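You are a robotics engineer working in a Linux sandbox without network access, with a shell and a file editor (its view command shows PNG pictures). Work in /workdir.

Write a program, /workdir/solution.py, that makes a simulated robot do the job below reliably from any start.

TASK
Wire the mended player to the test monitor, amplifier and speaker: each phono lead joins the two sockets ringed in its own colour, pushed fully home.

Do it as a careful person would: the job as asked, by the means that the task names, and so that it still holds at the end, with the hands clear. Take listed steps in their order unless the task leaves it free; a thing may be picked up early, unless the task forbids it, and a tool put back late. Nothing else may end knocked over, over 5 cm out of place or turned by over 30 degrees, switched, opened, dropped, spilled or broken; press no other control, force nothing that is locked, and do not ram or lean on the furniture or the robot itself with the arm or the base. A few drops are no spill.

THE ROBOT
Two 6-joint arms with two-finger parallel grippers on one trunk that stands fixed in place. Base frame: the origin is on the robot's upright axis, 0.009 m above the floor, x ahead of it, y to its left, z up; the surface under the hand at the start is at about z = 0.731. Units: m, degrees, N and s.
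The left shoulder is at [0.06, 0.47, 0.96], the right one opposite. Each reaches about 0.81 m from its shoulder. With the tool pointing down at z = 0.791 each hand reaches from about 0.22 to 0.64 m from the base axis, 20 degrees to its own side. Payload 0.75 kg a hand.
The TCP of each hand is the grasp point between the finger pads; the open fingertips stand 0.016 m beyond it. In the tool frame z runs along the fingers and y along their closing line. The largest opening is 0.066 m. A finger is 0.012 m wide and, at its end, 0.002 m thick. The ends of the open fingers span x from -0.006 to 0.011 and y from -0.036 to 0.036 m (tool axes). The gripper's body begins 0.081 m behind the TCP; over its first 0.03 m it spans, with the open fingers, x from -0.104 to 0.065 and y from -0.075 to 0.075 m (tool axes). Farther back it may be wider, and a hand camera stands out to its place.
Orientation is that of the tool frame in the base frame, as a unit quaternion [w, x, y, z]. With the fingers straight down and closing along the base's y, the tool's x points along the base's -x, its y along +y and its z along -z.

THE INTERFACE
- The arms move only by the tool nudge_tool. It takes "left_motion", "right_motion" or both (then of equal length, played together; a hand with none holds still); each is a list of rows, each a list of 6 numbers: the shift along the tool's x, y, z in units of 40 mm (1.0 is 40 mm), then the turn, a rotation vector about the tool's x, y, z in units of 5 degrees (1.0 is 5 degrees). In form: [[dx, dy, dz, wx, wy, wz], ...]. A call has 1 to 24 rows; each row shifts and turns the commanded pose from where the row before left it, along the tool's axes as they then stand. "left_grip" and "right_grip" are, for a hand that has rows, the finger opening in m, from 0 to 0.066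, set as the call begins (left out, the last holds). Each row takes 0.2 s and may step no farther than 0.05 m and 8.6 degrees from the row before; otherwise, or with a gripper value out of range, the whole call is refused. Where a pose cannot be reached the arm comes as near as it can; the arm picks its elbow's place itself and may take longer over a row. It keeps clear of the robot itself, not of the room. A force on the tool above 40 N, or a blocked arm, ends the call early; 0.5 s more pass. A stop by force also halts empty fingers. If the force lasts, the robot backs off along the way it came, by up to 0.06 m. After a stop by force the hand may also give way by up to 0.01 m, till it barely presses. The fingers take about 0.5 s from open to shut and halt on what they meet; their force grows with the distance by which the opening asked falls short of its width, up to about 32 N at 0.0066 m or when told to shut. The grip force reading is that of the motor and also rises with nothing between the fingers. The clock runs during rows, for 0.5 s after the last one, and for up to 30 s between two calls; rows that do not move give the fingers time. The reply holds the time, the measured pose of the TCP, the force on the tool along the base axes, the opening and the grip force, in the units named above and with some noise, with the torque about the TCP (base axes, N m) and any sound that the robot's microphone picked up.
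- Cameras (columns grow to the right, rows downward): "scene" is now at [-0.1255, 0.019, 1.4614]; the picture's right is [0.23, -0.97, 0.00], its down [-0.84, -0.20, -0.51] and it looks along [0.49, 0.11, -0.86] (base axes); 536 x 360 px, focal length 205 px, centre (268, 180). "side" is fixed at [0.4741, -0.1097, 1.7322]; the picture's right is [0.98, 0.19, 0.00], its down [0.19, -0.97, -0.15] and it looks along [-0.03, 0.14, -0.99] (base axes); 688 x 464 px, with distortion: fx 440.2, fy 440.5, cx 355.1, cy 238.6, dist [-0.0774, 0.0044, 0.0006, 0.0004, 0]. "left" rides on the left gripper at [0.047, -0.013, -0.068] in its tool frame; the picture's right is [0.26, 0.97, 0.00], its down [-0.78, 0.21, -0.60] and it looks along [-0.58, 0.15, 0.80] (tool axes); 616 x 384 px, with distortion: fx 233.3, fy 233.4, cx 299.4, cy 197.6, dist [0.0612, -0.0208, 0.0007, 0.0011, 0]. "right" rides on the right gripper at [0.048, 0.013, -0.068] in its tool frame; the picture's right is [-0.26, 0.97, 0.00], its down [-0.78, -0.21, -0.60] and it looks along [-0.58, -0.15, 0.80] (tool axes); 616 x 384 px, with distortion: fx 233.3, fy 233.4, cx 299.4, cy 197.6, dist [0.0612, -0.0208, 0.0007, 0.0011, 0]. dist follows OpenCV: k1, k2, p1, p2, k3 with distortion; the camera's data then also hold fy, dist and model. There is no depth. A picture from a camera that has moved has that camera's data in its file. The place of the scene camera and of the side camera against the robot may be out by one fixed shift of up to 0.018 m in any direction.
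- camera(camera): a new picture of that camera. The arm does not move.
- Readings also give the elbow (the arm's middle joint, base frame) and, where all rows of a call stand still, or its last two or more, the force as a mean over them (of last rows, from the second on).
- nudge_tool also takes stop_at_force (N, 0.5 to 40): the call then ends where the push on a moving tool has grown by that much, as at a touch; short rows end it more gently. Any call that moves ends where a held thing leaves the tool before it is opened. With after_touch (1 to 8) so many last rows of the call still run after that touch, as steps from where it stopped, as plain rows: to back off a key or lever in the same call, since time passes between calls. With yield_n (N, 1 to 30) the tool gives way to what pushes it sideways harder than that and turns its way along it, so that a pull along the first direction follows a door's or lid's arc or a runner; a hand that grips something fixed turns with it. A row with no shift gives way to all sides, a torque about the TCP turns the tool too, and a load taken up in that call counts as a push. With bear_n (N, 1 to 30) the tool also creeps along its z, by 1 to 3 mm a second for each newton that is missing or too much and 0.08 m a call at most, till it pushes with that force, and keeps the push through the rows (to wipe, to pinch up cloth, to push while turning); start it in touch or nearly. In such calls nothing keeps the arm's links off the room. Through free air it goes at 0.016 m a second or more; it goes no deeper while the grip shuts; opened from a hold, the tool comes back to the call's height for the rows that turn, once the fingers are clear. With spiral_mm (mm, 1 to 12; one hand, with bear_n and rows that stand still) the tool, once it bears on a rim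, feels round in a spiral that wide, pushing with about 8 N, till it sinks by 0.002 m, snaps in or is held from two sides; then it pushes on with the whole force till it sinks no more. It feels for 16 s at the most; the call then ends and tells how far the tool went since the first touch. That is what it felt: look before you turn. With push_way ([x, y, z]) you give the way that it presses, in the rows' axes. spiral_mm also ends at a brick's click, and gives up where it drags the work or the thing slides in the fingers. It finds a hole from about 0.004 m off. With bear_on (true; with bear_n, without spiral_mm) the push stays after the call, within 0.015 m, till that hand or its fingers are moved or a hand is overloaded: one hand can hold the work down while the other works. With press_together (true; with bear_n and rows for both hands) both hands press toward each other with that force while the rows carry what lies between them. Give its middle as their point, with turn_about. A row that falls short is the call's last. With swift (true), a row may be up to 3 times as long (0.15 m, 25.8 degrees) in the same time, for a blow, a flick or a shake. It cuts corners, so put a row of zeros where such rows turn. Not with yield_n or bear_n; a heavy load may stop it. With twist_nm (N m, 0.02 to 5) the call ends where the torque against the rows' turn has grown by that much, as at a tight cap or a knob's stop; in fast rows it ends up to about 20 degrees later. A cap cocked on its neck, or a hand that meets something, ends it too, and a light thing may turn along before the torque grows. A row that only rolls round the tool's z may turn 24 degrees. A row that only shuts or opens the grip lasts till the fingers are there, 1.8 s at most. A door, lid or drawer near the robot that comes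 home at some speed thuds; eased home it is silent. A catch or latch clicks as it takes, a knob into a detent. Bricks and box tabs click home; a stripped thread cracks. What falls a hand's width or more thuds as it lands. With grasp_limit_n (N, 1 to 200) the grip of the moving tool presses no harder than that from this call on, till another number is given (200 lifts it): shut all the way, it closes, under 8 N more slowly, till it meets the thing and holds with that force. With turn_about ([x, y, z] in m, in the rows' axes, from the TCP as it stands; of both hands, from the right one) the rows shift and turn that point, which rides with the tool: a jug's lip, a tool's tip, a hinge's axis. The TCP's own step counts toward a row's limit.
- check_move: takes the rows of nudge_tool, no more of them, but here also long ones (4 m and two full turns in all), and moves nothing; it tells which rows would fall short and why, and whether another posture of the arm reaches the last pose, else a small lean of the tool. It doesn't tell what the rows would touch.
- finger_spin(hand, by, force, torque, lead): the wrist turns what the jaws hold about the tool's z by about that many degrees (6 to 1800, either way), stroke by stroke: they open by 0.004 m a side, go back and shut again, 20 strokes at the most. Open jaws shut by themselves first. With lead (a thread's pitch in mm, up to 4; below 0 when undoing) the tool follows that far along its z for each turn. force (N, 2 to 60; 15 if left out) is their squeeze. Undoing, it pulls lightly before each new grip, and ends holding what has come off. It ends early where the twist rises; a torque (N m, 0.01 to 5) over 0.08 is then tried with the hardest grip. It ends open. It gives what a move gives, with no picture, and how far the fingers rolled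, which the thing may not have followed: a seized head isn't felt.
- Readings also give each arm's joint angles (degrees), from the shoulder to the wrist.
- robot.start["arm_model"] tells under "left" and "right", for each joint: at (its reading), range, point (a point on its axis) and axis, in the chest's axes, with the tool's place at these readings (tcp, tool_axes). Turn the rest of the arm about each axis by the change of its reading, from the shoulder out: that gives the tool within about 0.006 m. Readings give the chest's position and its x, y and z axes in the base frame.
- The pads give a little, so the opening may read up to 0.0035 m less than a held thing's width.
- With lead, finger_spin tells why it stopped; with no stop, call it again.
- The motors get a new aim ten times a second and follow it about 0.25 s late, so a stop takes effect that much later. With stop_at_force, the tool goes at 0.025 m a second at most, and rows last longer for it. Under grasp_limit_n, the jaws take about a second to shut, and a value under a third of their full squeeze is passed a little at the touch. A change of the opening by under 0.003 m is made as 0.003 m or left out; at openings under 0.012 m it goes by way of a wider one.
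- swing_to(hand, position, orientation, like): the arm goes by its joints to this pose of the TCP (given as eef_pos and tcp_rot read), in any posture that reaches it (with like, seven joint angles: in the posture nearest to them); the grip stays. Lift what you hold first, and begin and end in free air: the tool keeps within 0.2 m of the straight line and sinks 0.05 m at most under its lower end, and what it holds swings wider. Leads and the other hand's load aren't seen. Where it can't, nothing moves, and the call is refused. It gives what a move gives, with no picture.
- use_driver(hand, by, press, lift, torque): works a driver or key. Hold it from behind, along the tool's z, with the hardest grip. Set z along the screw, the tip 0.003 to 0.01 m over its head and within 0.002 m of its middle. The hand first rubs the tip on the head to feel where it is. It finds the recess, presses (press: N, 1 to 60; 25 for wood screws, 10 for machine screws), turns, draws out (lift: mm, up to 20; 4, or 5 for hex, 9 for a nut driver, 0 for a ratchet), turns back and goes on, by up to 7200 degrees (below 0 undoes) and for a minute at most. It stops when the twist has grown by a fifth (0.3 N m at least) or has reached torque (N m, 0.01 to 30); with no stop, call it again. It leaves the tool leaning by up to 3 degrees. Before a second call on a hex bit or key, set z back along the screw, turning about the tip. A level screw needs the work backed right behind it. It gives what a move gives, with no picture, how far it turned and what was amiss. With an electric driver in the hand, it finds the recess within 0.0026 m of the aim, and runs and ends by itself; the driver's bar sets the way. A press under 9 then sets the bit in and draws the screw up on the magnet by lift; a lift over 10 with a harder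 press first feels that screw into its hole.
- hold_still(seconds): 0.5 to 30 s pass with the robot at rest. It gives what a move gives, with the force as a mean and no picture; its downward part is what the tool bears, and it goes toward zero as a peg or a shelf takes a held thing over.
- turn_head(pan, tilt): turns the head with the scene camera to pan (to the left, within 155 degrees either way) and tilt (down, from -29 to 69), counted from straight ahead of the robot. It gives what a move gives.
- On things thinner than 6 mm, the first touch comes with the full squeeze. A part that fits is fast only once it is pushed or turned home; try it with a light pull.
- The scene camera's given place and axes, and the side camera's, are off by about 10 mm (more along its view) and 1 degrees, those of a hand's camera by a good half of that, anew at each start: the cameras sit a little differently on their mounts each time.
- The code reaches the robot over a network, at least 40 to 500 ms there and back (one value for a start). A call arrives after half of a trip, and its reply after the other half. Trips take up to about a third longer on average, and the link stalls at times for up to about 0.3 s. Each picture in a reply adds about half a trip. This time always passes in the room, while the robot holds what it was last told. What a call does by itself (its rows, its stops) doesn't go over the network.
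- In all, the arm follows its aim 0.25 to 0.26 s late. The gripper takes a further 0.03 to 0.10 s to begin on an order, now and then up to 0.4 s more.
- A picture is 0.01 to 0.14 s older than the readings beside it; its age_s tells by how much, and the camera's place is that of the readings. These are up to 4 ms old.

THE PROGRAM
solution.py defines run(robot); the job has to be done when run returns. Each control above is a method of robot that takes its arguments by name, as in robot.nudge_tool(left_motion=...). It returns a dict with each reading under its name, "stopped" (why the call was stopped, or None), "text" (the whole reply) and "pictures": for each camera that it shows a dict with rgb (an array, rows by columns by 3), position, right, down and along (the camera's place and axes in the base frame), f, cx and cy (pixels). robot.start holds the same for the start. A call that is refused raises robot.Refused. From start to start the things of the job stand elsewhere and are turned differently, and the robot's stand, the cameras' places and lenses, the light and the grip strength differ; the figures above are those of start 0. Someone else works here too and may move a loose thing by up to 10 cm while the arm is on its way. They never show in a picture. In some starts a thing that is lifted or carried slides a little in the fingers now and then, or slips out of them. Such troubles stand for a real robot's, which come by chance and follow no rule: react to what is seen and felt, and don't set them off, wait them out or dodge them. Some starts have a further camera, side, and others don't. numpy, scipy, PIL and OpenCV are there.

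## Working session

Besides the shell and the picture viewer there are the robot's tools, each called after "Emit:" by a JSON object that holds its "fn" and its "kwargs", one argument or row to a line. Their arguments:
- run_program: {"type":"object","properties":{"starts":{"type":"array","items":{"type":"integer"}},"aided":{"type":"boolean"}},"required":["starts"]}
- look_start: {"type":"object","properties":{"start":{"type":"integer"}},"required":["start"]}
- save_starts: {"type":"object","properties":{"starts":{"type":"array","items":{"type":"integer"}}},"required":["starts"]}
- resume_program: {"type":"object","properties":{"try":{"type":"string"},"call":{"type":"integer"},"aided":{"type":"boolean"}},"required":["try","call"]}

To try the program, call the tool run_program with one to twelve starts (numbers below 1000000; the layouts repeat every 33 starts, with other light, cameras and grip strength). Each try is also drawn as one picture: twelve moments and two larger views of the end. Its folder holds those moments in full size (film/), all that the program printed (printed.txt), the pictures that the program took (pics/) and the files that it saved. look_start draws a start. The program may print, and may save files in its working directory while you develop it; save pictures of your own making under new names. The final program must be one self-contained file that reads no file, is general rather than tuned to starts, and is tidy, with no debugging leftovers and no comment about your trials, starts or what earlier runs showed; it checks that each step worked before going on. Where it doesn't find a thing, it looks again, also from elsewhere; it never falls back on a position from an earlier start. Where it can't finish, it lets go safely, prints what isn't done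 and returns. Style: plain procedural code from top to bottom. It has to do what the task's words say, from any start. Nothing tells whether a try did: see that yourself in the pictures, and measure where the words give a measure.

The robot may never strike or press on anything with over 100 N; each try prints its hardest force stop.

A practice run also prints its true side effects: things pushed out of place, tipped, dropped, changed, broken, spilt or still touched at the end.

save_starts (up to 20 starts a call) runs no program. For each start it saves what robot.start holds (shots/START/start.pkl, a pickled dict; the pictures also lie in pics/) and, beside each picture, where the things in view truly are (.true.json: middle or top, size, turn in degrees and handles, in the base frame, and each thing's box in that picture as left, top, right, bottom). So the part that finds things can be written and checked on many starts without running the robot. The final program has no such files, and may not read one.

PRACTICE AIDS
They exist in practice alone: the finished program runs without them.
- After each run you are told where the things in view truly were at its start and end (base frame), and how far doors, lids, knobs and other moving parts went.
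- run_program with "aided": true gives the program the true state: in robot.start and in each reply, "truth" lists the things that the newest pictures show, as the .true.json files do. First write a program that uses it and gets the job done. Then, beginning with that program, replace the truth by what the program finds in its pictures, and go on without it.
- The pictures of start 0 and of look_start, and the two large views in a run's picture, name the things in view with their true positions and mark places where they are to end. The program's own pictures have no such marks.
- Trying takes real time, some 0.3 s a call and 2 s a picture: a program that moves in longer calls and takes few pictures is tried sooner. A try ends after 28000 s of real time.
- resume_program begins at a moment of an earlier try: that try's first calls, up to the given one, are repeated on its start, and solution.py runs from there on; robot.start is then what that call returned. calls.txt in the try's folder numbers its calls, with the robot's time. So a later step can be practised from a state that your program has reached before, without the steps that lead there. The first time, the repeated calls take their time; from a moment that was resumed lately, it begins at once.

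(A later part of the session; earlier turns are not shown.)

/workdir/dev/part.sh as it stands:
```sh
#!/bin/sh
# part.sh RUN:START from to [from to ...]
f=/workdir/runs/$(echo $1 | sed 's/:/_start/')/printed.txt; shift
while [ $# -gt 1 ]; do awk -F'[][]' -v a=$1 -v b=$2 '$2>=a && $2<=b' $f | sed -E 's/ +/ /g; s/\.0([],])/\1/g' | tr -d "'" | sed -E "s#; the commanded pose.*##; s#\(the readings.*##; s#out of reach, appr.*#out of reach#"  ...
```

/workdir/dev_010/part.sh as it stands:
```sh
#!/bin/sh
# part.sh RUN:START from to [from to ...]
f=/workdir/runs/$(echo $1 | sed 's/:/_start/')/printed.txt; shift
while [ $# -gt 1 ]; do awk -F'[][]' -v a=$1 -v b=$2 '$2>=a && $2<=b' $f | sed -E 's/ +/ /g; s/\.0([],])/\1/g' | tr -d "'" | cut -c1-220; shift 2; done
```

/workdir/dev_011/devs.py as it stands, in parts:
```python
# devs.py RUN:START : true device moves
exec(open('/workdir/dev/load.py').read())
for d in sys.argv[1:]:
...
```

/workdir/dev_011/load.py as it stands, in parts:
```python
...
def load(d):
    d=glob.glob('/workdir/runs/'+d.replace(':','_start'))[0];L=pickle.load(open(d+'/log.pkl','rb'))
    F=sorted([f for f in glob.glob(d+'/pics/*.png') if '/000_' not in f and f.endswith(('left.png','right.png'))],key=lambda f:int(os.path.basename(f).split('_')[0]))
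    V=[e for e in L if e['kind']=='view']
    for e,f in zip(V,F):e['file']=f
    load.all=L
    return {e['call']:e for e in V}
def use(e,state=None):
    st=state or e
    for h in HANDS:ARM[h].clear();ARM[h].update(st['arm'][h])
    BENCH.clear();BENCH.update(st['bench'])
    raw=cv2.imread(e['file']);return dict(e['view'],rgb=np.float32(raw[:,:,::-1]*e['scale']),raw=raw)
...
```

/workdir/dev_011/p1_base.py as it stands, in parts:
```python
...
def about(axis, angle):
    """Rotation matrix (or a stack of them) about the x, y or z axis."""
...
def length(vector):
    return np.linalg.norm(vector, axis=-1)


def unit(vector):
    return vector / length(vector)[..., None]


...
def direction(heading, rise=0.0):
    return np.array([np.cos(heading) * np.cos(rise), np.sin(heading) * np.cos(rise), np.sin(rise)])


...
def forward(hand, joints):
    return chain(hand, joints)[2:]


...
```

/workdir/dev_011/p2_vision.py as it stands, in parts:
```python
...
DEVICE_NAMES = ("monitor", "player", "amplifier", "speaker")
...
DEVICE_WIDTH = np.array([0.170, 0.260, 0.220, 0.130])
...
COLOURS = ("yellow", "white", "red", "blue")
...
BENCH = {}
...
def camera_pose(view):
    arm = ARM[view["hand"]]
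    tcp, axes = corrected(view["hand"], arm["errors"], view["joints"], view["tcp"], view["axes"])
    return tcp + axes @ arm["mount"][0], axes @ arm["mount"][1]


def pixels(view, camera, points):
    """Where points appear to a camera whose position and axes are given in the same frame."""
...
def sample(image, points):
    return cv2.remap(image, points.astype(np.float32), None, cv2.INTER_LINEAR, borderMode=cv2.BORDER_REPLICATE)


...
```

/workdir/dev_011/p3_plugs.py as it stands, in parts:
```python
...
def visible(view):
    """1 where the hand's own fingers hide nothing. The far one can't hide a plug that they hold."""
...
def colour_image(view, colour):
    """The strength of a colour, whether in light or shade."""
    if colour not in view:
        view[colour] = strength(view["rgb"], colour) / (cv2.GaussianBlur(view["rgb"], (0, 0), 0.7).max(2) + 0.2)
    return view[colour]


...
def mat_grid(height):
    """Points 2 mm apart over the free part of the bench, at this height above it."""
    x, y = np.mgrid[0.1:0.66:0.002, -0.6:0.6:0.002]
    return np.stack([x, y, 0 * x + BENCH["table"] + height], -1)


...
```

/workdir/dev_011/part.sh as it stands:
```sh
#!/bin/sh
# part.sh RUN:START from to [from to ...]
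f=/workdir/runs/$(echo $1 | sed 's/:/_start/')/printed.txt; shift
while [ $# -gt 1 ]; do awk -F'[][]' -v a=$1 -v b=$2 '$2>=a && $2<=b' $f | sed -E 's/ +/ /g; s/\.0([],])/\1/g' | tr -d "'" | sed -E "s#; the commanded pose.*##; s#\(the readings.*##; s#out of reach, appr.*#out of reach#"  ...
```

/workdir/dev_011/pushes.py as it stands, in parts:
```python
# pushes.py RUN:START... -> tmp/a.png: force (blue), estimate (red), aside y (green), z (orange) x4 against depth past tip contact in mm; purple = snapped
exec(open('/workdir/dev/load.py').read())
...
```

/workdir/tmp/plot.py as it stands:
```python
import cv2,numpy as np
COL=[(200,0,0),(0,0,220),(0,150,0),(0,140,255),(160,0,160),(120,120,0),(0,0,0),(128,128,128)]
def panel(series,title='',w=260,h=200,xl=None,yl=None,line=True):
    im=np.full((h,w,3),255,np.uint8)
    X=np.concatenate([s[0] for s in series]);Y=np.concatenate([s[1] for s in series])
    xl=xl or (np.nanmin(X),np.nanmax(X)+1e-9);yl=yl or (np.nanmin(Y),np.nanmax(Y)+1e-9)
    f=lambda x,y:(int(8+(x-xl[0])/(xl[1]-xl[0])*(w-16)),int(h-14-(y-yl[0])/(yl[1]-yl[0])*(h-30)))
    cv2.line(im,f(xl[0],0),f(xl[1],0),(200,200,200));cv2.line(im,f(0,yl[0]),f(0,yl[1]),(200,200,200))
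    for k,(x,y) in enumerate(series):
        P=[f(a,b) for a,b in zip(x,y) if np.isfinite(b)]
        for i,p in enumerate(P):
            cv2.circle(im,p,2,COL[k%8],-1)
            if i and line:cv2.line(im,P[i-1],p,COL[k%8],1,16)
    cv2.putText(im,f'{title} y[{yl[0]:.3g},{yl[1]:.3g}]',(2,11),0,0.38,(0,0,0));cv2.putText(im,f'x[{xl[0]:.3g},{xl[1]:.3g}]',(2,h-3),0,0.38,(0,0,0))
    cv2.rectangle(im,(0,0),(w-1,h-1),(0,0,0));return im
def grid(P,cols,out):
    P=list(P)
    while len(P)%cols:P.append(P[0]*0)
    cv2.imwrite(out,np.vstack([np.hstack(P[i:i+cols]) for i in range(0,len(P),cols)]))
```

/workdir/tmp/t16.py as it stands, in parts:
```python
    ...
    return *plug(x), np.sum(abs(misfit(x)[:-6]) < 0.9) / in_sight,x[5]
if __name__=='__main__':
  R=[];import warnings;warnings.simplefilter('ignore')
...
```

```bash
cd /workdir && for s in 4 7 21 6 11 31; do echo "--- $s"; sh dev/part.sh 012:$s 45 200 | grep -vE "look|held|shut" | sed 's/array//g; s/\.\([] ,]\)/\1/g'; done; tail -5 runs/012_start11/printed.txt | cut -c1-200
```

```text
--- 4
[46] scan 8 of 8 y(350,176,-90) y(305,176,-89) b(315,-144,112) r(413,-12,102) w(423,132,-124) w(459,108,-123) r(456,-3,102) b(272,-165,115)
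[47] white phono lead monitor [505 256.9 741.9] left 0/0/0 c0.0 q[-43 44 81 0 54 80] (white, [423, 132], -124)
[58] lifted F [ 1.1 1.8 -5.4] lag [-3 -6 6] op 10.9 tcp [ -79 -170 60] (dev, ([0, 0, 0]), 0, 0) [(-57, -157, 51), (-25, -190, 9), (91, -15, 4), (63, 6, 4)]
[61] 0.16 F [-4.7 1.6 1.3] lag [3 3 3] op 10.9 tcp [-66 -54 151] (dev, ([0, 0, 0]), 0, 0) [(-60, -60, 120), (-24, -190, 9), (91, -15, 4), (70, -1, 4)]
[63] 0.18 F [ 3.4 -2.3 -8.5] lag [2 1 4] op 10.9 tcp [-70 -52 169] (dev, ([0, 0, 0]), 0, 0) [(-64, -58, 136), (-24, -190, 9), (91, -15, 4), (70, -1, 4)]
[65] 0.20 F [ 6.2 0.7 -14.5] lag [ 3 -5 12] op 10.9 tcp [-76 -46 181] (dev, ([0, 0, 0]), 0, 0) [(-69, -52, 146), (-24, -190, 9), (87, -29, 4), (83, -7, 4)]
[67] 0.22 F [ 5.1 1.6 -14.6] lag [ 2 -8 13] op 10.9 tcp [-79 -43 200] (dev, ([0, 0, 0]), 0, 0) [(-72, -49, 165), (-24, -190, 9), (84, -33, 4), (79, -17, 4)]
[69] 0.24 F [ 5.9 0.7 -14.7] lag [ 2 -8 15] op 10.9 tcp [-83 -42 217] (dev, ([0, 0, 0]), 0, 0) [(-76, -48, 182), (-24, -190, 9), (78, -41, 4), (73, -25, 4)]
[71] 0.26 F [ 7.5 -0.2 -14.5] lag [-0 -9 15] op 10.9 tcp [-86 -42 236] (dev, ([0, 0, 0]), 0, 0) [(-78, -49, 200), (-24, -190, 9), (73, -48, 4), (65, -33, 4)]
[73] 0.28 F [ 5 1.6 -14.9] lag [ 0 -9 17] op 10.9 tcp [-90 -42 254] (dev, ([0, 0, 0]), 0, 0) [(-82, -49, 219), (-24, -191, 9), (64, -58, 4), (55, -39, 4)]
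[75] 0.30 F [ 6 -0.3 -15.1] lag [ 0 -8 18] op 10.9 tcp [-94 -43 273] (dev, ([0, 0, 0]), 0, 0) [(-86, -50, 237), (-23, -191, 9), (55, -68, 4), (37, -40, 4)]
[77] 0.32 F [ 6.6 0.2 -14.2] lag [ 1 -6 16] op 10.9 tcp [-99 -45 294] (dev, ([0, 0, 0]), 0, 0) [(-91, -52, 258), (-23, -191, 9), (44, -84, 4), (17, -42, 4)]
[79] 0.34 F [ 7.8 -0.7 -17 ] lag [ 1 -7 23] op 10.9 tcp [-104 -44 307] (dev, ([ 0, -1, 1]), 1, 0) [(-94, -51, 270), (-22, -192, 9), (38, -96, 4), (10, -42, 5)]
[81] 0.36 F [ 9.8 -1.1 -20.9] lag [-0 -7 28] op 10.9 tcp [-107 -43 322] (dev, ([ 2, -1, 3]), 1, 2) [(-94, -52, 282), (-21, -192, 9), (35, -100, 5), (10, -49, 11)]
[83] 0.38 F [ 10.5 0 -22.1] lag [-2 -8 31] op 10.9 tcp [-110 -42 338] (dev, ([ 8, -3, 9]), 2, 7) [(-96, -52, 298), (-20, -192, 8), (34, -100, 10), (8, -53, 27)]
[85] 0.40 F [ 9.7 -1.6 -22 ] lag [-3 -8 33] op 10.9 tcp [-113 -42 356] (dev, ([16, -4, 16]), 1, 13) [(-96, -53, 315), (-17, -187, 8), (36, -83, 31), (7, -53, 43)]
[87] 0.42 F [ 4.4 0.9 -18.4] lag [ 1 -3 21] op 10.9 tcp [-121 -48 387] (dev, ([-10, -9, 0]), 3, 0) [(-105, -61, 348), (-19, -185, 9), (21, -120, 4), (-103, -61, 344)]
[89] 0.44 F [-0.7 0.4 -3.7] lag [ 4 -3 -1] op 10.9 tcp [-128 -49 428] (dev, ([-10, -11, 0]), 4, 0) [(-111, -63, 398), (-46, -172, 21), (-33, -106, 50), (-111, -63, 398)]
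[91] 0.46 F [ 0.8 -1.2 -2 ] lag [ 4 -1 -1] op 10.9 tcp [-131 -50 448] (dev, ([-10, -11, 0]), 4, 0) [(-115, -64, 417), (-46, -176, 30), (-33, -116, 69), (-115, -64, 417)]
[93] 0.48 F [ 0.6 1.5 -2.8] lag [ 3 -3 -0] op 10.9 tcp [-135 -48 466] (dev, ([-10, -11, 0]), 4, 0) [(-118, -62, 436), (-48, -182, 37), (-37, -128, 85), (-118, -62, 436)]
[95] 0.50 F [ 0.1 -0.9 -2.9] lag [ 5 -3 -1] op 10.9 tcp [-141 -48 487] (dev, ([-10, -11, 0]), 4, 0) [(-124, -62, 456), (-59, -163, 44), (-45, -116, 104), (-124, -62, 456)]
[97] 0.52 F [-4.1 2.1 -4.9] lag [ 2 -2 2] op 10.9 tcp [-143 -49 503] [] [(-126, -64, 472), (-71, -140, 48), (-54, -103, 115), (-126, -64, 472)]
[99] 0.54 F [-3.2 2.1 -4.9] lag [1 0 3] op 10.9 tcp [-146 -51 521] [] [(-118, -91, 299), (-90, -105, 56), (-72, -76, 137), (-129, -66, 491)]
[101] 0.56 F [-2 3.3 -6.3] lag [ 1 -2 3] op 10.9 tcp [-150 -49 542] [] [(-133, -64, 512), (-120, -86, 332), (-81, -73, 143), (-81, -62, 157)]
[103] 0.58 F [-1.8 0.3 -3.3] lag [2 0 2] op 10.9 tcp [-155 -51 561] [] [(-138, -66, 531), (-124, -87, 356), (-85, -67, 167), (-90, -58, 181)]
[103] cpu 6.72
--- 7
[46] scan 8 of 8 r(357,-128,81) b(367,-245,84 c1.0) b(323,-239,84 c1.0) r(400,-135,80) y(326,173,-131) y(359,144,-131) w(435,72,-129) w(469,45,-129)
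[47] white phono lead monitor [526.2 183.6 733.9] left 0/0/0 c0.4 q[-47 55 62 0 63 82] (white, [435, 72], -129)
[60] lifted F [ 4.2 -1 -5 ] lag [-3 -5 7] op 11.1 tcp [ -84 -148 57] (dev, ([0, 0, 0]), 0, 0) [(-65, -131, 46), (-35, -164, 7), (91, 3, 2), (64, 27, 2)]
[63] 0.15 F [-2.7 3 0.6] lag [ 2 -0 2] op 11.1 tcp [-64 -37 145] (dev, ([0, 0, 0]), 0, 0) [(-65, -36, 113), (-35, -164, 7), (91, 3, 2), (72, 23, 2)]
[65] 0.17 F [ 4.5 -2.6 -9.2] lag [1 1 7] op 11.1 tcp [-68 -38 159] (dev, ([0, 0, 0]), 0, 0) [(-68, -36, 125), (-35, -164, 7), (91, 3, 2), (72, 23, 2)]
[67] 0.19 F [ 8.9 -2.1 -13.6] lag [-0 -5 13] op 11.1 tcp [-71 -32 173] (dev, ([0, 0, 0]), 0, 0) [(-70, -29, 137), (-35, -164, 7), (91, 3, 2), (71, 15, 2)]
[69] 0.21 F [ 5.7 -2.3 -15.2] lag [ 1 -8 16] op 11.1 tcp [-76 -29 190] (dev, ([0, 0, 0]), 0, 0) [(-74, -28, 154), (-35, -164, 7), (86, -10, 2), (83, 3, 2)]
[71] 0.23 F [ 7.7 -0.8 -14.9] lag [ -1 -10 17] op 11.1 tcp [-79 -26 208] (dev, ([0, 0, 0]), 0, 0) [(-77, -25, 171), (-35, -165, 7), (80, -17, 2), (77, -4, 2)]
[73] 0.25 F [ 7.8 0.7 -14.6] lag [ -2 -10 18] op 11.1 tcp [-83 -26 227] (dev, ([0, 0, 0]), 0, 0) [(-80, -26, 190), (-35, -165, 7), (73, -23, 2), (68, -11, 2)]
[75] 0.27 F [ 7.1 -1.6 -12.2] lag [-1 -9 16] op 11.1 tcp [-88 -27 248] (dev, ([0, 0, 0]), 0, 0) [(-84, -27, 212), (-34, -165, 7), (61, -37, 2), (51, -15, 2)]
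[77] 0.29 F [ 4.2 -0.9 -15.6] lag [-1 -8 18] op 11.1 tcp [-93 -28 266] (dev, ([0, 0, 0]), 0, 0) [(-89, -28, 230), (-34, -165, 7), (55, -43, 2), (38, -20, 2)]
[79] 0.31 F [ 5.8 -2.1 -14.1] lag [-2 -9 18] op 11.1 tcp [-96 -28 284] (dev, ([0, 0, 0]), 0, 0) [(-92, -28, 248), (-34, -165, 7), (44, -53, 2), (20, -21, 2)]
[81] 0.33 F [ 6.5 -1.4 -14.8] lag [-2 -9 21] op 11.1 tcp [-100 -27 302] (dev, ([0, 0, 0]), 0, 0) [(-96, -27, 265), (-33, -166, 7), (34, -74, 2), (9, -22, 2)]
[83] 0.35 F [ 6.5 -1.6 -15.3] lag [-2 -8 23] op 11.1 tcp [-104 -29 319] (dev, ([ 0, -1, 0]), 0, 0) [(-99, -28, 282), (-32, -166, 7), (31, -77, 2), (5, -31, 3)]
[85] 0.37 F [ 7.7 -1.1 -19.4] lag [-3 -9 30] op 11.1 tcp [-108 -28 332] (dev, ([-1, 0, 1]), -1, 1) [(-100, -30, 293), (-32, -167, 7), (31, -71, 3), (1, -38, 6)]
[87] 0.39 F [ 8.3 -1.7 -22.8] lag [-4 -9 34] op 11.1 tcp [-110 -27 347] (dev, ([ 8, -1, 7]), -1, 5) [(-100, -30, 307), (-30, -165, 6), (31, -71, 15), (2, -39, 21)]
[89] 0.41 F [ 9.9 -2.9 -22.4] lag [-5 -9 37] op 11.1 tcp [-113 -28 364] (dev, ([16, -2, 14]), 0, 12) [(-103, -31, 324), (-26, -162, 6), (31, -73, 29), (1, -40, 38)]
[91] 0.43 F [ 0.9 -0.6 -7.4] lag [ 1 -2 7] op 11.1 tcp [-124 -34 413] (dev, ([-9, -1, 0]), 0, 0) [(-113, -41, 377), (-22, -159, 6), (6, -108, 2), (-113, -41, 377)]
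[93] 0.45 F [ 3.6 -1.1 -8.8] lag [-1 -3 13] op 11.1 tcp [-127 -34 428] (dev, ([-9, -1, 0]), 0, 0) [(-115, -41, 391), (-17, -160, 4), (-1, -124, 2), (-115, -41, 395)]
[95] 0.47 F [ 2.7 -1.5 -8.2] lag [ 0 -3 11] op 11.1 tcp [-132 -34 448] (dev, ([-9, -1, 0]), 0, 0) [(-120, -41, 412), (-21, -150, 3), (-14, -124, 2), (-120, -41, 416)]
[97] 0.49 F [ 2.2 -2.2 0.2] lag [ 3 -4 -2] op 11.1 tcp [-139 -33 481] (dev, ([-9, -1, 0]), 0, 0) [(-127, -40, 451), (-127, -41, 446), (-32, -51, 54), (-38, -36, 81)]
[99] 0.51 F [ 0.9 0.4 -3.5] lag [ 2 -5 -0] op 11.1 tcp [-142 -32 499] [] [(-113, -63, 277), (-45, -71, 68), (-48, -58, 92), (-129, -39, 468)]
[101] 0.53 F [-2.6 3.7 -5 ] lag [ 1 -3 3] op 11.1 tcp [-145 -34 514] [] [(-121, -61, 296), (-72, -72, 75), (-74, -57, 108), (-132, -43, 484)]
[103] 0.55 F [-3.2 3.3 -5.2] lag [ 0 -2 3] op 11.1 tcp [-149 -34 534] [] [(-136, -43, 504), (-127, -59, 320), (-84, -65, 97), (-86, -51, 130)]
[105] 0.57 F [-2.8 3 -6 ] lag [ 0 -2 3] op 11.1 tcp [-153 -34 553] [] [(-140, -43, 523), (-131, -60, 339), (-90, -64, 116), (-92, -50, 150)]
[105] cpu 7.489
--- 21
[61] scan 8 of 8 r(332,-125,115) r(372,-107,114) b(286,-196,68) y(287,-28,-64) b(246,-179,67) w(361,36,-108) w(403,24,-108) y(247,-48,-64)
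[62] red phono lead amplifier [ 422.6 -299.5 743.2] right 0/0/0 c0.0 q[ 52 36 98 0 46 -63] (red, [332, -125], 115)
[74] lifted F [ 0.5 -1.9 -5 ] lag [-5 6 4] op 10.9 tcp [-99 86 61] (dev, ([0, 0, 0]), 0, 0) [(-82, 69, 52), (18, -105, 4), (46, -90, 4), (-48, 94, 8)]
[77] 0.20 F [ 5.1 2.5 -0.5] lag [ 1 0 -2] op 10.9 tcp [-45 -80 199] (dev, ([0, 0, 0]), 0, 0) [(-56, -89, 155), (39, -100, 4), (-48, 94, 8), (-48, 94, 8)]
[79] 0.22 F [ 3.1 -0.9 -10.5] lag [4 3 6] op 10.9 tcp [-52 -83 211] (dev, ([0, 0, 0]), 0, 0) [(-55, -87, 176), (39, -100, 4), (-48, 94, 8), (-48, 94, 8)]
[81] 0.24 F [ 3.6 1 -11.7] lag [ 5 5 10] op 10.9 tcp [-56 -86 227] (dev, ([0, 0, 0]), 0, 0) [(-55, -86, 191), (40, -92, 4), (-48, 94, 8), (-48, 94, 8)]
[83] 0.26 F [ 4.6 -0.3 -13.9] lag [ 4 4 13] op 10.9 tcp [-60 -85 244] (dev, ([-3, 3, 0]), -1, 0) [(-58, -85, 207), (26, -89, 4), (-47, 95, 8), (-47, 95, 8)]
[85] 0.28 F [ 3.9 0.7 -15.5] lag [ 5 4 16] op 10.9 tcp [-65 -85 260] (dev, ([-7, 6, 0]), -4, 0) [(-63, -85, 222), (17, -82, 4), (-44, 94, 8), (-44, 94, 8)]
[87] 0.30 F [ 4.3 0.2 -17.2] lag [ 4 5 17] op 10.9 tcp [-69 -85 278] (dev, ([-9, 8, 0]), -5, 0) [(-66, -84, 244), (15, -78, 4), (-36, 85, 8), (-36, 85, 8)]
[89] 0.32 F [ 2.4 0.4 -16.1] lag [ 5 3 17] op 10.9 tcp [-75 -84 298] (dev, ([-9, 8, 0]), -5, 0) [(-71, -82, 264), (14, -79, 4), (-9, 48, 6), (-21, 67, 8)]
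[91] 0.34 F [ 4.2 1.1 -16.9] lag [ 4 4 18] op 10.9 tcp [-77 -85 316] (dev, ([-10, 8, 0]), -5, 0) [(-73, -83, 281), (12, -79, 4), (-5, 39, 5), (-12, 55, 7)]
[93] 0.36 F [ 5 -0.8 -14.3] lag [ 3 4 17] op 10.9 tcp [-81 -85 337] (dev, ([-10, 8, 0]), -5, 0) [(-76, -82, 303), (6, -81, 4), (15, -20, 4), (-4, 35, 6)]
[95] 0.38 F [ 3.9 -0.5 -16.7] lag [ 2 4 18] op 10.9 tcp [-84 -84 356] (dev, ([-10, 8, 0]), -5, 0) [(-80, -82, 321), (6, -81, 4), (17, -46, 4), (-6, 17, 6)]
[97] 0.40 F [ 3.5 1.7 -15.5] lag [ 3 2 17] op 10.9 tcp [-89 -83 376] (dev, ([-9, 8, 1]), -5, 1) [(-84, -80, 341), (-3, -81, 5), (18, -65, 5), (-7, -2, 5)]
[99] 0.42 F [ 3.2 0.1 -16.5] lag [ 2 1 20] op 10.9 tcp [-93 -82 393] (dev, ([-9, 8, 2]), -5, 2) [(-87, -79, 358), (-87, -79, 354), (17, -69, 8), (-5, -14, 8)]
[101] 0.44 F [ 3.5 -1 -13.5] lag [ 2 4 15] op 10.9 tcp [-97 -84 417] (dev, ([-8, 8, 5]), -5, 4) [(-91, -82, 383), (-90, -81, 379), (22, -63, 11), (30, -33, 8)]
[103] 0.46 F [ 3.2 0.9 -16.8] lag [ 1 2 17] op 10.9 tcp [-100 -83 434] (dev, ([-8, 8, 5]), -5, 4) [(-94, -80, 400), (-94, -80, 400), (17, -74, 12), (26, -49, 8)]
[105] 0.48 F [ 1.4 1 -8 ] lag [1 2 9] op 10.9 tcp [-104 -82 462] [] [(-98, -78, 429), (-98, -79, 425), (10, -61, 9), (10, -61, 9)]
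[107] 0.50 F [-2.3 -2.3 -8.7] lag [-0 1 8] op 10.9 tcp [-107 -81 482] [] [(-100, -77, 450), (-100, -77, 445), (-3, -50, 10), (-3, -50, 10)]
[109] 0.52 F [ 1.1 0.6 -10 ] lag [-2 -0 16] op 10.9 tcp [-111 -80 494] [] [(-105, -76, 460), (-105, -76, 460), (-4, -50, 19), (-4, -50, 19)]
[111] 0.54 F [ 1.7 0 -0.4] lag [ 0 -1 6] op 10.9 tcp [-117 -79 524] [] [(-116, -83, 248), (-95, -103, 182), (-77, -94, 117), (-105, -67, 302)]
[113] 0.56 F [-4.4 0.1 -6.1] lag [ 2 -1 3] op 10.9 tcp [-123 -78 546] [] [(-116, -73, 514), (-50, -98, 193), (-36, -83, 133), (-116, -72, 519)]
[113] cpu 11.626
--- 6
[46] scan 8 of 8 r(365,-235,80) r(408,-242,81) b(258,-91,83) y(335,78,-86) y(292,75,-85) w(416,-129,-122) w(379,-105,-122) b(215,-85,83)
[47] white phono lead player [516.8 75.1 737.1] left 43/20/0 c1.4 q[-51 62 56 -51 43 84] (white, [379, -105], -122)
[59] lifted F [ 7 -6.5 -5.3] lag [ 3 -3 12] op 11.0 tcp [-124 -77 57] (dev, ([0, 0, 0]), 0, 0) [(-128, -69, 42), (-80, -94, 6), (16, 91, 1), (-8, 108, 2)]
[61] 0.22 F [ 6.2 -5.5 -2.1] lag [ 1 -1 6] op 11.0 tcp [-49 101 213] (dev, ([0, 0, 1]), 0, 0) [(-80, -95, 6), (-80, -95, 6), (13, 100, 2), (-71, 120, 178)]
[63] 0.24 F [ 3 -0.5 -8.4] lag [-0 -3 13] op 11.0 tcp [-52 103 226] (dev, ([0, 0, 1]), 0, 0) [(-80, -95, 6), (-80, -95, 6), (13, 100, 2), (-68, 115, 198)]
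[65] 0.26 F [ 2.8 -0.3 -9.8] lag [-0 -6 16] op 11.0 tcp [-56 105 242] (dev, ([0, 0, 1]), 0, 0) [(-80, -95, 6), (-80, -95, 6), (12, 100, 2), (-67, 111, 208)]
[67] 0.28 F [ 1.8 -1.3 -10 ] lag [-0 -4 15] op 11.0 tcp [-60 105 263] (dev, ([0, 0, 1]), 1, 0) [(-77, -94, 6), (-77, -94, 6), (5, 97, 2), (-69, 108, 226)]
[69] 0.30 F [ 4.9 -2.9 -6.5] lag [-1 -2 13] op 11.0 tcp [-64 103 284] (dev, ([-1, -1, 1]), 1, 0) [(-72, 106, 247), (-69, -91, 6), (-69, -91, 6), (0, 87, 1)]
[71] 0.32 F [ 2.7 -1.3 -8.8] lag [-0 -2 15] op 11.0 tcp [-69 102 301] (dev, ([-1, -1, 1]), 1, 0) [(-78, 106, 265), (-63, -91, 6), (-63, -91, 6), (-5, 77, 2)]
[73] 0.34 F [ 3.8 -2.7 -6.6] lag [-0 -1 14] op 11.0 tcp [-74 101 322] (dev, ([-1, -1, 1]), 1, 0) [(-81, 104, 285), (-55, -89, 5), (-55, -89, 5), (-10, 62, 8)]
[75] 0.36 F [ 3.1 -1.1 -9.4] lag [ 1 -1 14] op 11.0 tcp [-79 101 341] (dev, ([-1, -1, 1]), 1, 0) [(-86, 103, 304), (-51, -89, 5), (-51, -89, 5), (-81, 99, 283)]
[77] 0.38 F [ 1.8 -0.6 -2.9] lag [ 0 -0 3] op 11.0 tcp [-82 100 372] (dev, ([-1, -1, 0]), 1, 0) [(-90, 103, 336), (-59, -86, 6), (-59, -86, 6), (-69, 89, 253)]
[79] 0.40 F [ 0.2 -0.1 -3.5] lag [ 1 -1 1] op 11.0 tcp [-87 101 393] (dev, ([-1, -1, 0]), 1, 0) [(-94, 103, 357), (-61, -87, 10), (-61, -87, 10), (-89, 101, 335)]
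[81] 0.42 F [ 0.4 -2 -2.9] lag [3 1 2] op 11.0 tcp [-93 99 412] (dev, ([-1, -1, 0]), 1, 0) [(-100, 101, 376), (-65, -87, 13), (-65, -87, 13), (-98, 100, 362)]
[83] 0.44 F [ 0.3 0.2 -4.1] lag [ 1 -1 2] op 11.0 tcp [-96 101 431] (dev, ([-1, -1, 0]), 1, 0) [(-102, 103, 395), (-69, -88, 19), (-69, -88, 19), (-100, 101, 382)]
[85] 0.46 F [ 1.6 0.2 -2.8] lag [ 1 -1 2] op 11.0 tcp [-101 101 451] [] [(-107, 102, 415), (-74, -87, 28), (-74, -87, 28), (-105, 102, 406)]
[87] 0.48 F [ 1.2 0.4 -3.6] lag [ 1 -0 2] op 11.0 tcp [-105 100 471] [] [(-110, 101, 434), (-76, -64, 33), (-76, -64, 33), (-109, 100, 425)]
[89] 0.50 F [-1.4 3.9 -4.3] lag [ 1 -1 3] op 11.0 tcp [-109 101 489] [] [(-114, 102, 453), (-79, -35, 39), (-79, -35, 39), (-113, 102, 448)]
[91] 0.52 F [-1.7 1.8 -0.6] lag [-1 -1 3] op 11.0 tcp [-111 101 509] [] [(-116, 102, 472), (-85, 5, 45), (-85, 5, 45), (-116, 102, 468)]
[93] 0.54 F [-0.7 1.4 0.2] lag [-0 -0 2] op 11.0 tcp [-116 100 529] [] [(-120, 101, 493), (-95, 56, 54), (-82, 67, 192), (-120, 101, 493)]
[95] 0.56 F [-3.8 4.9 -6.7] lag [ 1 -1 5] op 11.0 tcp [-122 100 546] [] [(-119, 83, 311), (-92, 78, 195), (-92, 92, 224), (-126, 101, 510)]
[95] cpu 7.891
--- 11
[64] scan 7 of 8 b(377,-94,126) b(341,-119,126) r(423,-156,71) w(400,120,-86) y(434,-41,-107) y(476,-55,-107) w(444,123,-86)
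[65] yellow phono lead player [498.4 147.5 731.2] left 30/20/10 c1.5 q[-50 54 69 -22 29 56] (yellow, [434, -41], -107)
[77] cpu 12.384
--- 31
[53] scan 8 of 8 y(351,76,-108) y(310,90,-109) b(414,-136,128) w(444,81,-90) b(379,-163,127) w(488,81,-89) r(512,-8,116) r(472,-27,117)
[54] red phono lead amplifier [ 572.4 -226.6 735.7] right 43/-40/0 c1.3 q[ 38 50 84 69 27 -97] (red, [472, -27], 117)
[69] cpu 7.839
         ~~~~~~~~~~~~~~~~~~~~~~~~~~~~~~~~~~~~~~~~~~~~~~~~~^^^
IndexError: list index out of range

[77] cpu 12.384
                                                                                                                                                                                                        
```

```bash
cd /workdir
cat > tmp/t30.py <<'E'
exec(open('/workdir/dev/load.py').read())
import re
def scans(d):
    E=load(d);T=open(glob.glob('/workdir/runs/'+d.replace(':','_start'))[0]+'/printed.txt').read()
    ends=[int(m) for m in re.findall(r'\[(\d+)\] scan',T)];out=[]
    for e in ends:
        ids=[]
        for i in sorted([i for i in E if i<=e],reverse=True):
            v=E[i]['view']
            if v['opening']<0.06 or i<37 or len(ids)==10:break
            ids.append(i)
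        if ids: out.append(ids[::-1])
    return E,out
def true_devices(E,upto):
    D={}
    for i in sorted(E):
        for t in E[i]['truth'] or []:
            for k,n in enumerate(DEVICE_NAMES):
                if n in t['name'] and (i<=upto or k not in D):D[k]=t
    return np.array([np.r_[np.array(D[k]['centre'][:2])-[.082,.086,.086,.0855][k]*direction(np.radians(D[k]['yaw']+90))[:2],np.radians(D[k]['yaw']+90)] for k in range(4)])
def mat_map(views):
    grid, total, weight = mat_grid(0.003), 0, 1e-6
    for view in views:
        camera = camera_pose(view)
        spots, steepness = pixels(view, camera, grid), unit(camera[0] - grid)[..., 2]
        red, green, blue = cv2.split(cv2.GaussianBlur(view["rgb"], (0, 0), 0.7))
        layers = [(green > 1.15 * red + 0.03) & (green > 0.95*blue)] + [colour_image(view, colour) > 0.1 for colour in COLOURS]
        seen = sample(visible(view), spots) * (steepness > 0.3) * steepness ** 2
        total = total + seen * np.array([sample(np.float32(layer), spots) for layer in layers])
        weight = weight + seen
    return total / weight, weight > 0.01
if __name__=='__main__' and len(sys.argv)>1:
    L=[]
    for a in sys.argv[1:]:
        d,n=a.rsplit(':',1);E,S=scans(d);ids=S[int(n)]
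        V=[use(E[i],E[ids[-1]]) for i in ids];t0=time.time();M,seen=mat_map(V);print(a,ids,time.time()-t0)
        im=np.einsum('kij,kc->ijc',M,np.array([[0,90,0],[0,255,255],[255,255,255],[0,0,255],[255,100,0]])).clip(0,255);im[~seen]=(60,0,60)
        im=cv2.resize(np.uint8(im),None,fx=1,fy=1,interpolation=cv2.INTER_NEAREST)
        for (x,y,yaw),w in zip(BENCH['devices'],DEVICE_WIDTH):
            for s in(-1,1):cv2.circle(im,(int((y+s*w/2*np.cos(yaw)+.6)/.002),int((x-s*w/2*np.sin(yaw)-.1)/.002)),1,(255,0,255),-1)
        im=np.ascontiguousarray(im[::-1,::-1]);cv2.putText(im,a,(3,12),0,0.45,(255,255,0),1);L.append(im)
    if os.path.exists('tmp/a.png'):os.remove('tmp/a.png')
    grid(L,2,'tmp/a.png')
E
python3 tmp/t30.py 011:4:0 011:7:0 012:11:0 012:21:0 011:1:5 011:6:12 011:2:8 011:9:7
```

```text
011:4:0 [37, 39, 41, 44, 46] 0.2903871536254883
011:7:0 [37, 39, 41, 44, 46] 0.2735249996185303
012:11:0 [41, 43, 46, 48, 51, 53, 56, 59, 61, 64] 0.600553035736084
012:21:0 [38, 40, 43, 45, 48, 50, 53, 56, 58, 61] 0.5912735462188721
011:1:5 [279, 281, 284, 286, 289, 291, 294, 297, 299, 302] 0.5787105560302734
011:6:12 [673, 675, 678, 680, 683, 685, 688, 691, 693, 696] 0.5624897480010986
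011:2:8 [485, 487, 490, 492, 495, 497, 500] 0.41724419593811035
011:9:7 [507, 509, 512, 514, 517, 519, 522, 525, 527, 530] 0.5943949222564697
```

View /workdir/tmp/a.png

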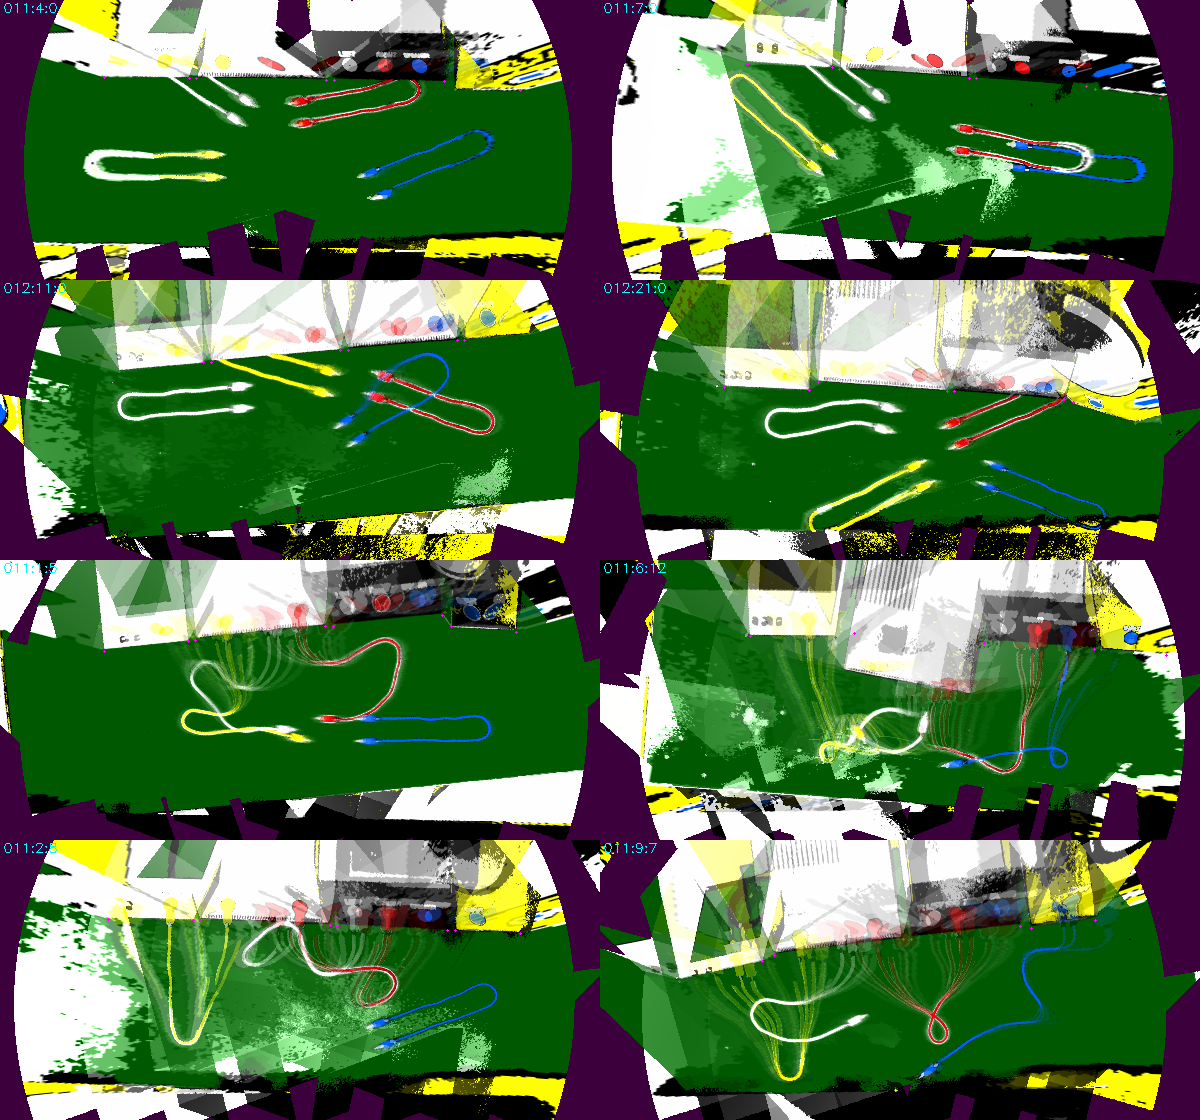

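```bash
cd /workdir && cat > tmp/t31.py <<'E'
import sys
A=sys.argv[1:];sys.argv=sys.argv[:1]
exec(open('/workdir/tmp/t30.py').read())
def mat_map(views):
    grid, total, weight = mat_grid(0.003), 0, 1e-6
    for view in views:
        camera = camera_pose(view)
        spots, steepness = pixels(view, camera, grid), unit(camera[0] - grid)[..., 2]
        seen = (sample(visible(view), spots) * (steepness > 0.3) * steepness ** 4)[..., None]
        total, weight = total + seen * sample(view["rgb"], spots), weight + seen
    return np.float32(total / weight)
def on_map(image,points):
    return sample(image,((points[...,:2]-[0.1,-0.6])/0.002)[...,::-1])
def fit_front(M,k):
    red,green,blue=cv2.split(M)
    greenness=np.where(green>0.01,((green-red)/(green+red+0.1)).clip(0,0.1),np.nan)
    x,y,yaw=BENCH['devices'][k]
    poses=np.array([[x+dx*np.cos(yaw),y+dx*np.sin(yaw),yaw+da] for dx in np.arange(-0.14,0.0301,0.001) for da in np.radians(np.arange(-20,20.1,1))])
    run=np.linspace(-0.42,0.42,30)*DEVICE_WIDTH[k]
    step=0
    for d in (-0.006,-0.002,0.002,0.006):
        P=poses[:,None]+np.c_[0*run+d,run,0*run]@about('z',-poses[:,2])
        step=step-np.sign(d)*on_map(greenness,P)
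    score=np.nansum(step,1)/6
    b=score.argmax()
    return poses[b],score[b]
if A and A[0].count(':')==2:
    L=[]
    for a in A:
        d,n=a.rsplit(':',1);E,S=scans(d);ids=S[int(n)]
        V=[use(E[i],E[ids[-1]]) for i in ids];M=mat_map(V)
        im=np.uint8((M[...,::-1]*110).clip(0,255)).copy()
        for k,w in enumerate(DEVICE_WIDTH):
            (x,y,yaw),sc=fit_front(M,k);print(a,k,round(sc,2),end='; ')
            for s in(-1,1):cv2.circle(im,(int((y+s*w/2*np.cos(yaw)+.6)/.002),int((x-s*w/2*np.sin(yaw)-.1)/.002)),1,(255,0,255),-1)
        im=np.ascontiguousarray(im[::-1,::-1]);cv2.putText(im,a,(3,12),0,0.45,(255,255,0),1);L.append(im)
        mv=dict(rgb=M);im=np.zeros(M.shape,np.uint8)
        for c,col in zip(COLOURS,[[0,255,255],[255,255,255],[0,0,255],[255,100,0]]):
            im[cv2.morphologyEx(colour_image(mv,c).clip(0),cv2.MORPH_TOPHAT,np.ones((9,9)))>0.08]=col
        L.append(im[::-1,::-1])
    if os.path.exists('tmp/a.png'):os.remove('tmp/a.png')
    grid(L,2,'tmp/a.png')
else:
    R=[]
    for d in A:
        E,S=scans(d)
        for n,ids in enumerate(S):
            V=[use(E[i],E[ids[-1]]) for i in ids];M=mat_map(V);T=true_devices(E,ids[-1])
            if n==0:
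                B0=BENCH['devices'].copy();T0=T.copy()
            for k in range(4):
                p,sc=fit_front(M,k);t=T[k]-T0[k]+B0[k];t[2]=T[k,2]-T0[1,2]+B0[1,2]
                R.append((int(d.split(':')[1]),n,k,len(ids),sc,(p-t)[:2]@direction(t[2])[:2]*1000,(p-t)[2]*57.3,(BENCH['devices'][k]-t)[:2]@direction(t[2])[:2]*1000,(BENCH['devices'][k]-t)[2]*57.3))
    R=np.array(R);np.save('tmp/fronts.npy',R)
    for k in range(4):
      for lo,hi in((0,.3),(.3,.5),(.5,.7),(.7,2)):
        m=(R[:,2]==k)&(R[:,4]>=lo)&(R[:,4]<hi)
        if m.any():print(k,lo,m.sum(),'dx',np.percentile(R[m,5],[0,10,50,90,100]).round(1),'yaw',np.percentile(R[m,6],[0,10,50,90,100]).round(1))
      m=(R[:,2]==k)&(R[:,1]==0);print(' survey yaw err',R[m,8].round(1))
E
python3 tmp/t31.py 011:4:0 011:7:0 012:21:0 011:6:12 011:2:8; echo; time python3 tmp/t31.py 011:1 011:2 011:3 011:4 011:5 011:7 011:9
```

```text
011:4:0 0 0.85; 011:4:0 1 0.87; 011:4:0 2 0.72; 011:4:0 3 0.93; 011:7:0 0 0.86; 011:7:0 1 0.87; 011:7:0 2 0.82; 011:7:0 3 0.92; 012:21:0 0 0.98; 012:21:0 1 0.95; 012:21:0 2 0.8; 012:21:0 3 0.98; 011:6:12 0 0.75; 011:6:12 1 0.59; 011:6:12 2 0.52; 011:6:12 3 0.76; 011:2:8 0 0.67; 011:2:8 1 0.53; 011:2:8 2 0.52; 011:2:8 3 0.94; 
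0 0.3 8 dx [-1.6  0.2  1.4  2.6  2.6] yaw [-0.5 -0.5  0.7  1.8  3.3]
0 0.5 25 dx [0.9 1.4 1.9 3.2 3.3] yaw [-0.8 -0.8  0.3  1.4  2.3]
0 0.7 74 dx [0.8 1.8 2.2 4.  4. ] yaw [-0.8 -0.7 -0.4  0.5  2.3]
 survey yaw err [1.3 1.3 1.5 0.2 0.5 1.5 1.6]
1 0.3 1 dx [2. 2. 2. 2. 2.] yaw [0. 0. 0. 0. 0.]
1 0.5 32 dx [-0.   2.   3.5  4.   4.4] yaw [-2.  0.  0.  0.  1.]
1 0.7 74 dx [2.  2.5 3.  4.  4.1] yaw [0. 0. 0. 0. 2.]
 survey yaw err [0. 0. 0. 0. 0. 0. 0.]
2 0.3 18 dx [-45.6 -45.6   3.2   4.6   5.7] yaw [-10.2  -3.3   0.1  16.   16. ]
2 0.5 44 dx [-134.     1.8    3.2    4.6    6. ] yaw [-2.  -1.9 -0.2  0.   3. ]
2 0.7 45 dx [-140.9 -139.5    3.     4.2    5.5] yaw [-7.9 -6.9 -1.  13.3 20.1]
 survey yaw err [-0.2  0.   0.1  0.1  0.   0.  -0.1]
3 0 5 dx [-141.5  -96.   -27.8   -0.5    3. ] yaw [-20.7 -14.5   3.   10.8  10.8]
3 0.3 6 dx [0.  0.4 2.3 3.1 3.3] yaw [-1.9 -1.4  0.9  1.1  1.1]
3 0.5 9 dx [1.  1.4 1.5 2.1 2.5] yaw [-0.2 -0.2  1.2  2.2  2.2]
3 0.7 87 dx [-1.5 -0.5  2.   3.   4. ] yaw [-1.7 -1.7 -0.2  0.2  2.2]
 survey yaw err [-2.9 -1.  -1.2 -1.7 -2.2 -0.8 -1. ]
real	0m27.689s
user	0m28.264s
sys	0m1.069s
```

View /workdir/tmp/a.png

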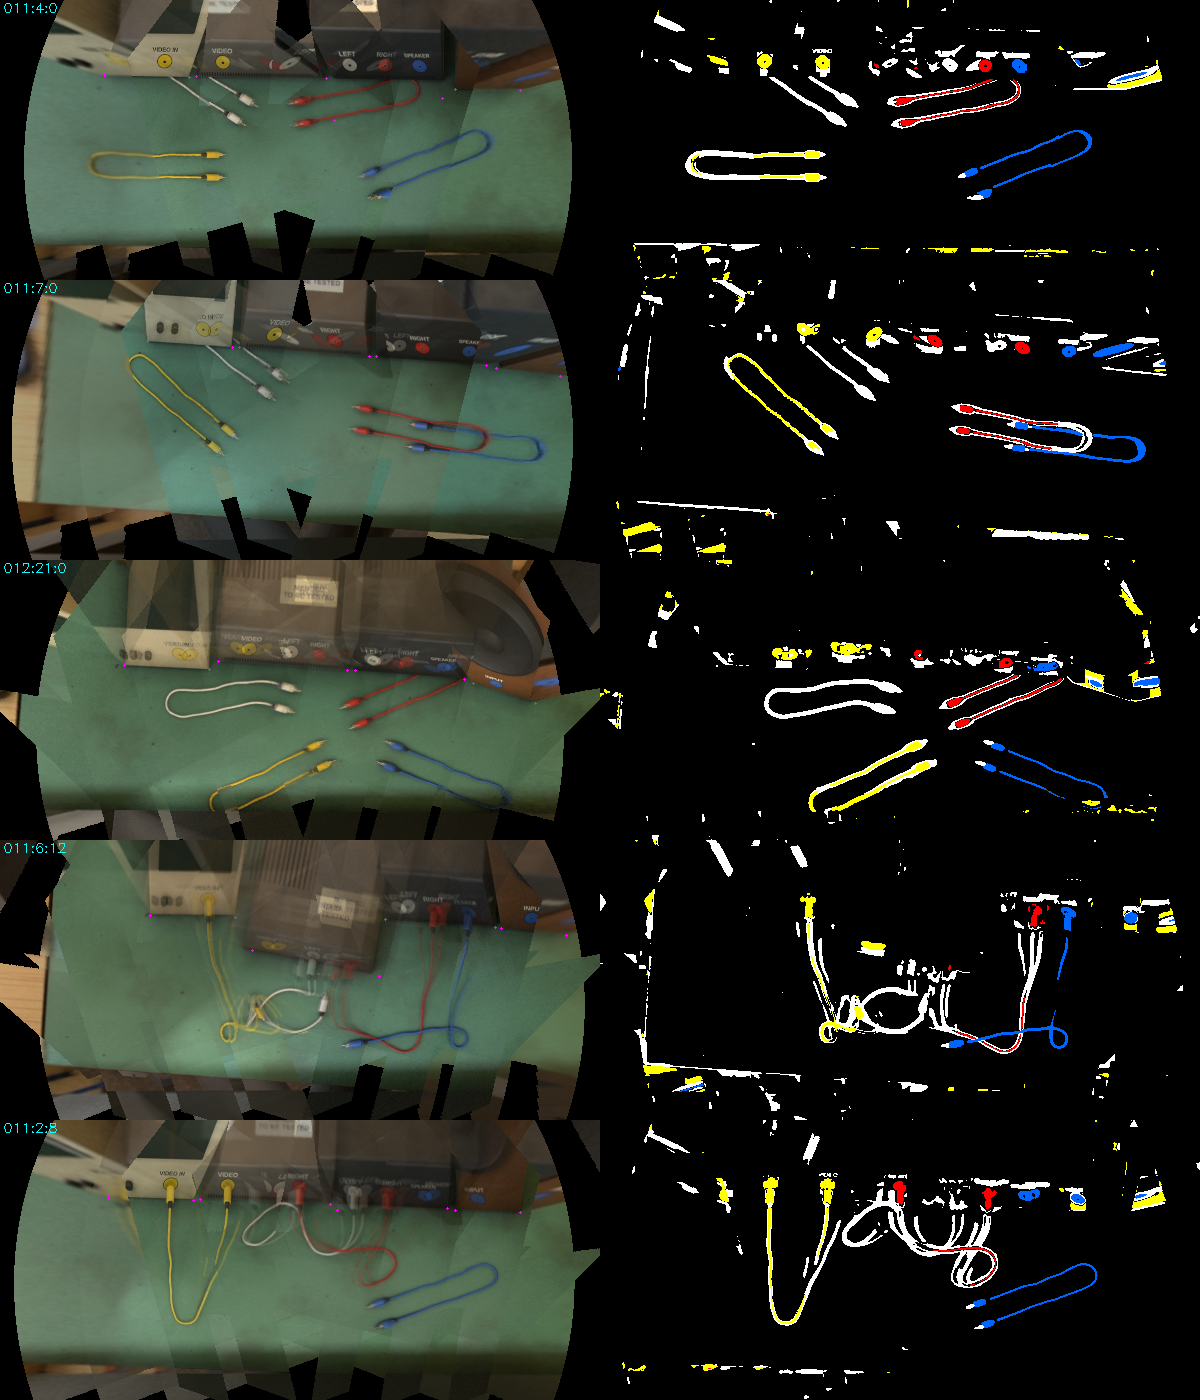

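```bash
cd /workdir && cat tmp/t19.py; python3 tmp/t19.py 2>&1 | grep -v "^4 \|011:4" | head -50; cat > tmp/t32.py <<'E'
exec(open('/workdir/dev/load.py').read());np.set_printoptions(precision=0)
A=[];B=[]
for s in (1,2,3,4,5,6,7,9):
    E=load('011:%d'%s)
    for i,e in E.items():
        h=e['view']['hand'];a=e['arm'][h]
        F=(forward(h,a['aim'])[0]-forward(h,a['joints'])[0])*1000
        (A if a['opening']>.02 else B).append((length(F),s,i,F))
print('empty',np.percentile([a[0] for a in A],[50,90,99]),'held',np.percentile([a[0] for a in B],[50,75,90,95]))
print(' '.join('%d:%d %s'%b[1:] for b in sorted(B,key=lambda b:-b[0])[:30]))
E
python3 tmp/t32.py
```

```text
exec(open('/workdir/dev/load.py').read());import re;np.set_printoptions(precision=0)
for d in sys.argv[1:]:
    E=load(d);txt=open('/workdir/runs/'+d.replace(':','_start')+'/printed.txt').read()
    J=re.findall(r"\[(\d+)\] ===== (\w+ \S+) .*?\('(\w+)', \[(.*?)\], (-?\d+)\) -> (.*)\n",txt)
    for j,n in zip(J,J[1:]):
        m=re.search(r"\[([^\[]*?)\], (-?\d+)\)",j[5])
        if not m or re.search('|'.join(r'\[%d\] FAILED'%i for i in range(int(j[0])+1,int(n[0]))),txt):continue
        to=np.array(eval(m[1]));out=[]
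        for i in [i for i in sorted(E) if int(j[0])<i<=int(n[0])][4:]:
            P=[t for t in E[i]['truth'] or [] if t['name']==j[2]+' phono plug']
            s=' '.join('(%.0f,%.0f,%.0f)'%(*np.array(t['centre'][:2])*1000,t['yaw']) for t in P)
            if len(P)==2 and s not in out:out.append(s)
        print(d,j[0],j[1],j[2],j[3],j[4],'->',to,m[2],'|',' > '.join(out[:1]+out[1:][-1:]))
empty [ 3.  9. 28.] held [ 5.  7. 11. 22.]
5:746 [-22.  59.  42.] 4:263 [-33. -56.  18.] 4:905 [ 31. -36.  -3.] 4:911 [ 23. -39.  -3.] 4:901 [ 25. -36.  -4.] 4:259 [-13. -34.  24.] 4:907 [ 24. -34.  -2.] 4:903 [ 20. -34.  -4.] 6:1100 [ 14.  26. -22.] 6:930 [26. 22. -5.] 4:261 [-12. -25.   8.] 4:898 [ 18. -22.  -6.] 6:928 [24.  7. 14.] 6:254 [-23. -15.   1.] 7:275 [19. 12.  7.] 7:364 [ -9. -16.  13.] 7:282 [14. 17. -4.] 7:280 [14. 16. -3.] 7:952 [-15. -14.   6.] 7:278 [14. 14. -1.] 7:926 [-15. -12.   4.] 7:905 [ -9. -14.   8.] 4:347 [ -9. -14.   6.] 2:83 [13. -7.  8.] 7:58 [ 2. -0. 17.] 4:56 [ -4. -10.  11.] 4:421 [  4. -13.   6.] 4:295 [ 1. -9. 11.] 5:776 [ 5. -6. 12.] 5:743 [ 4.  1. 13.]
```

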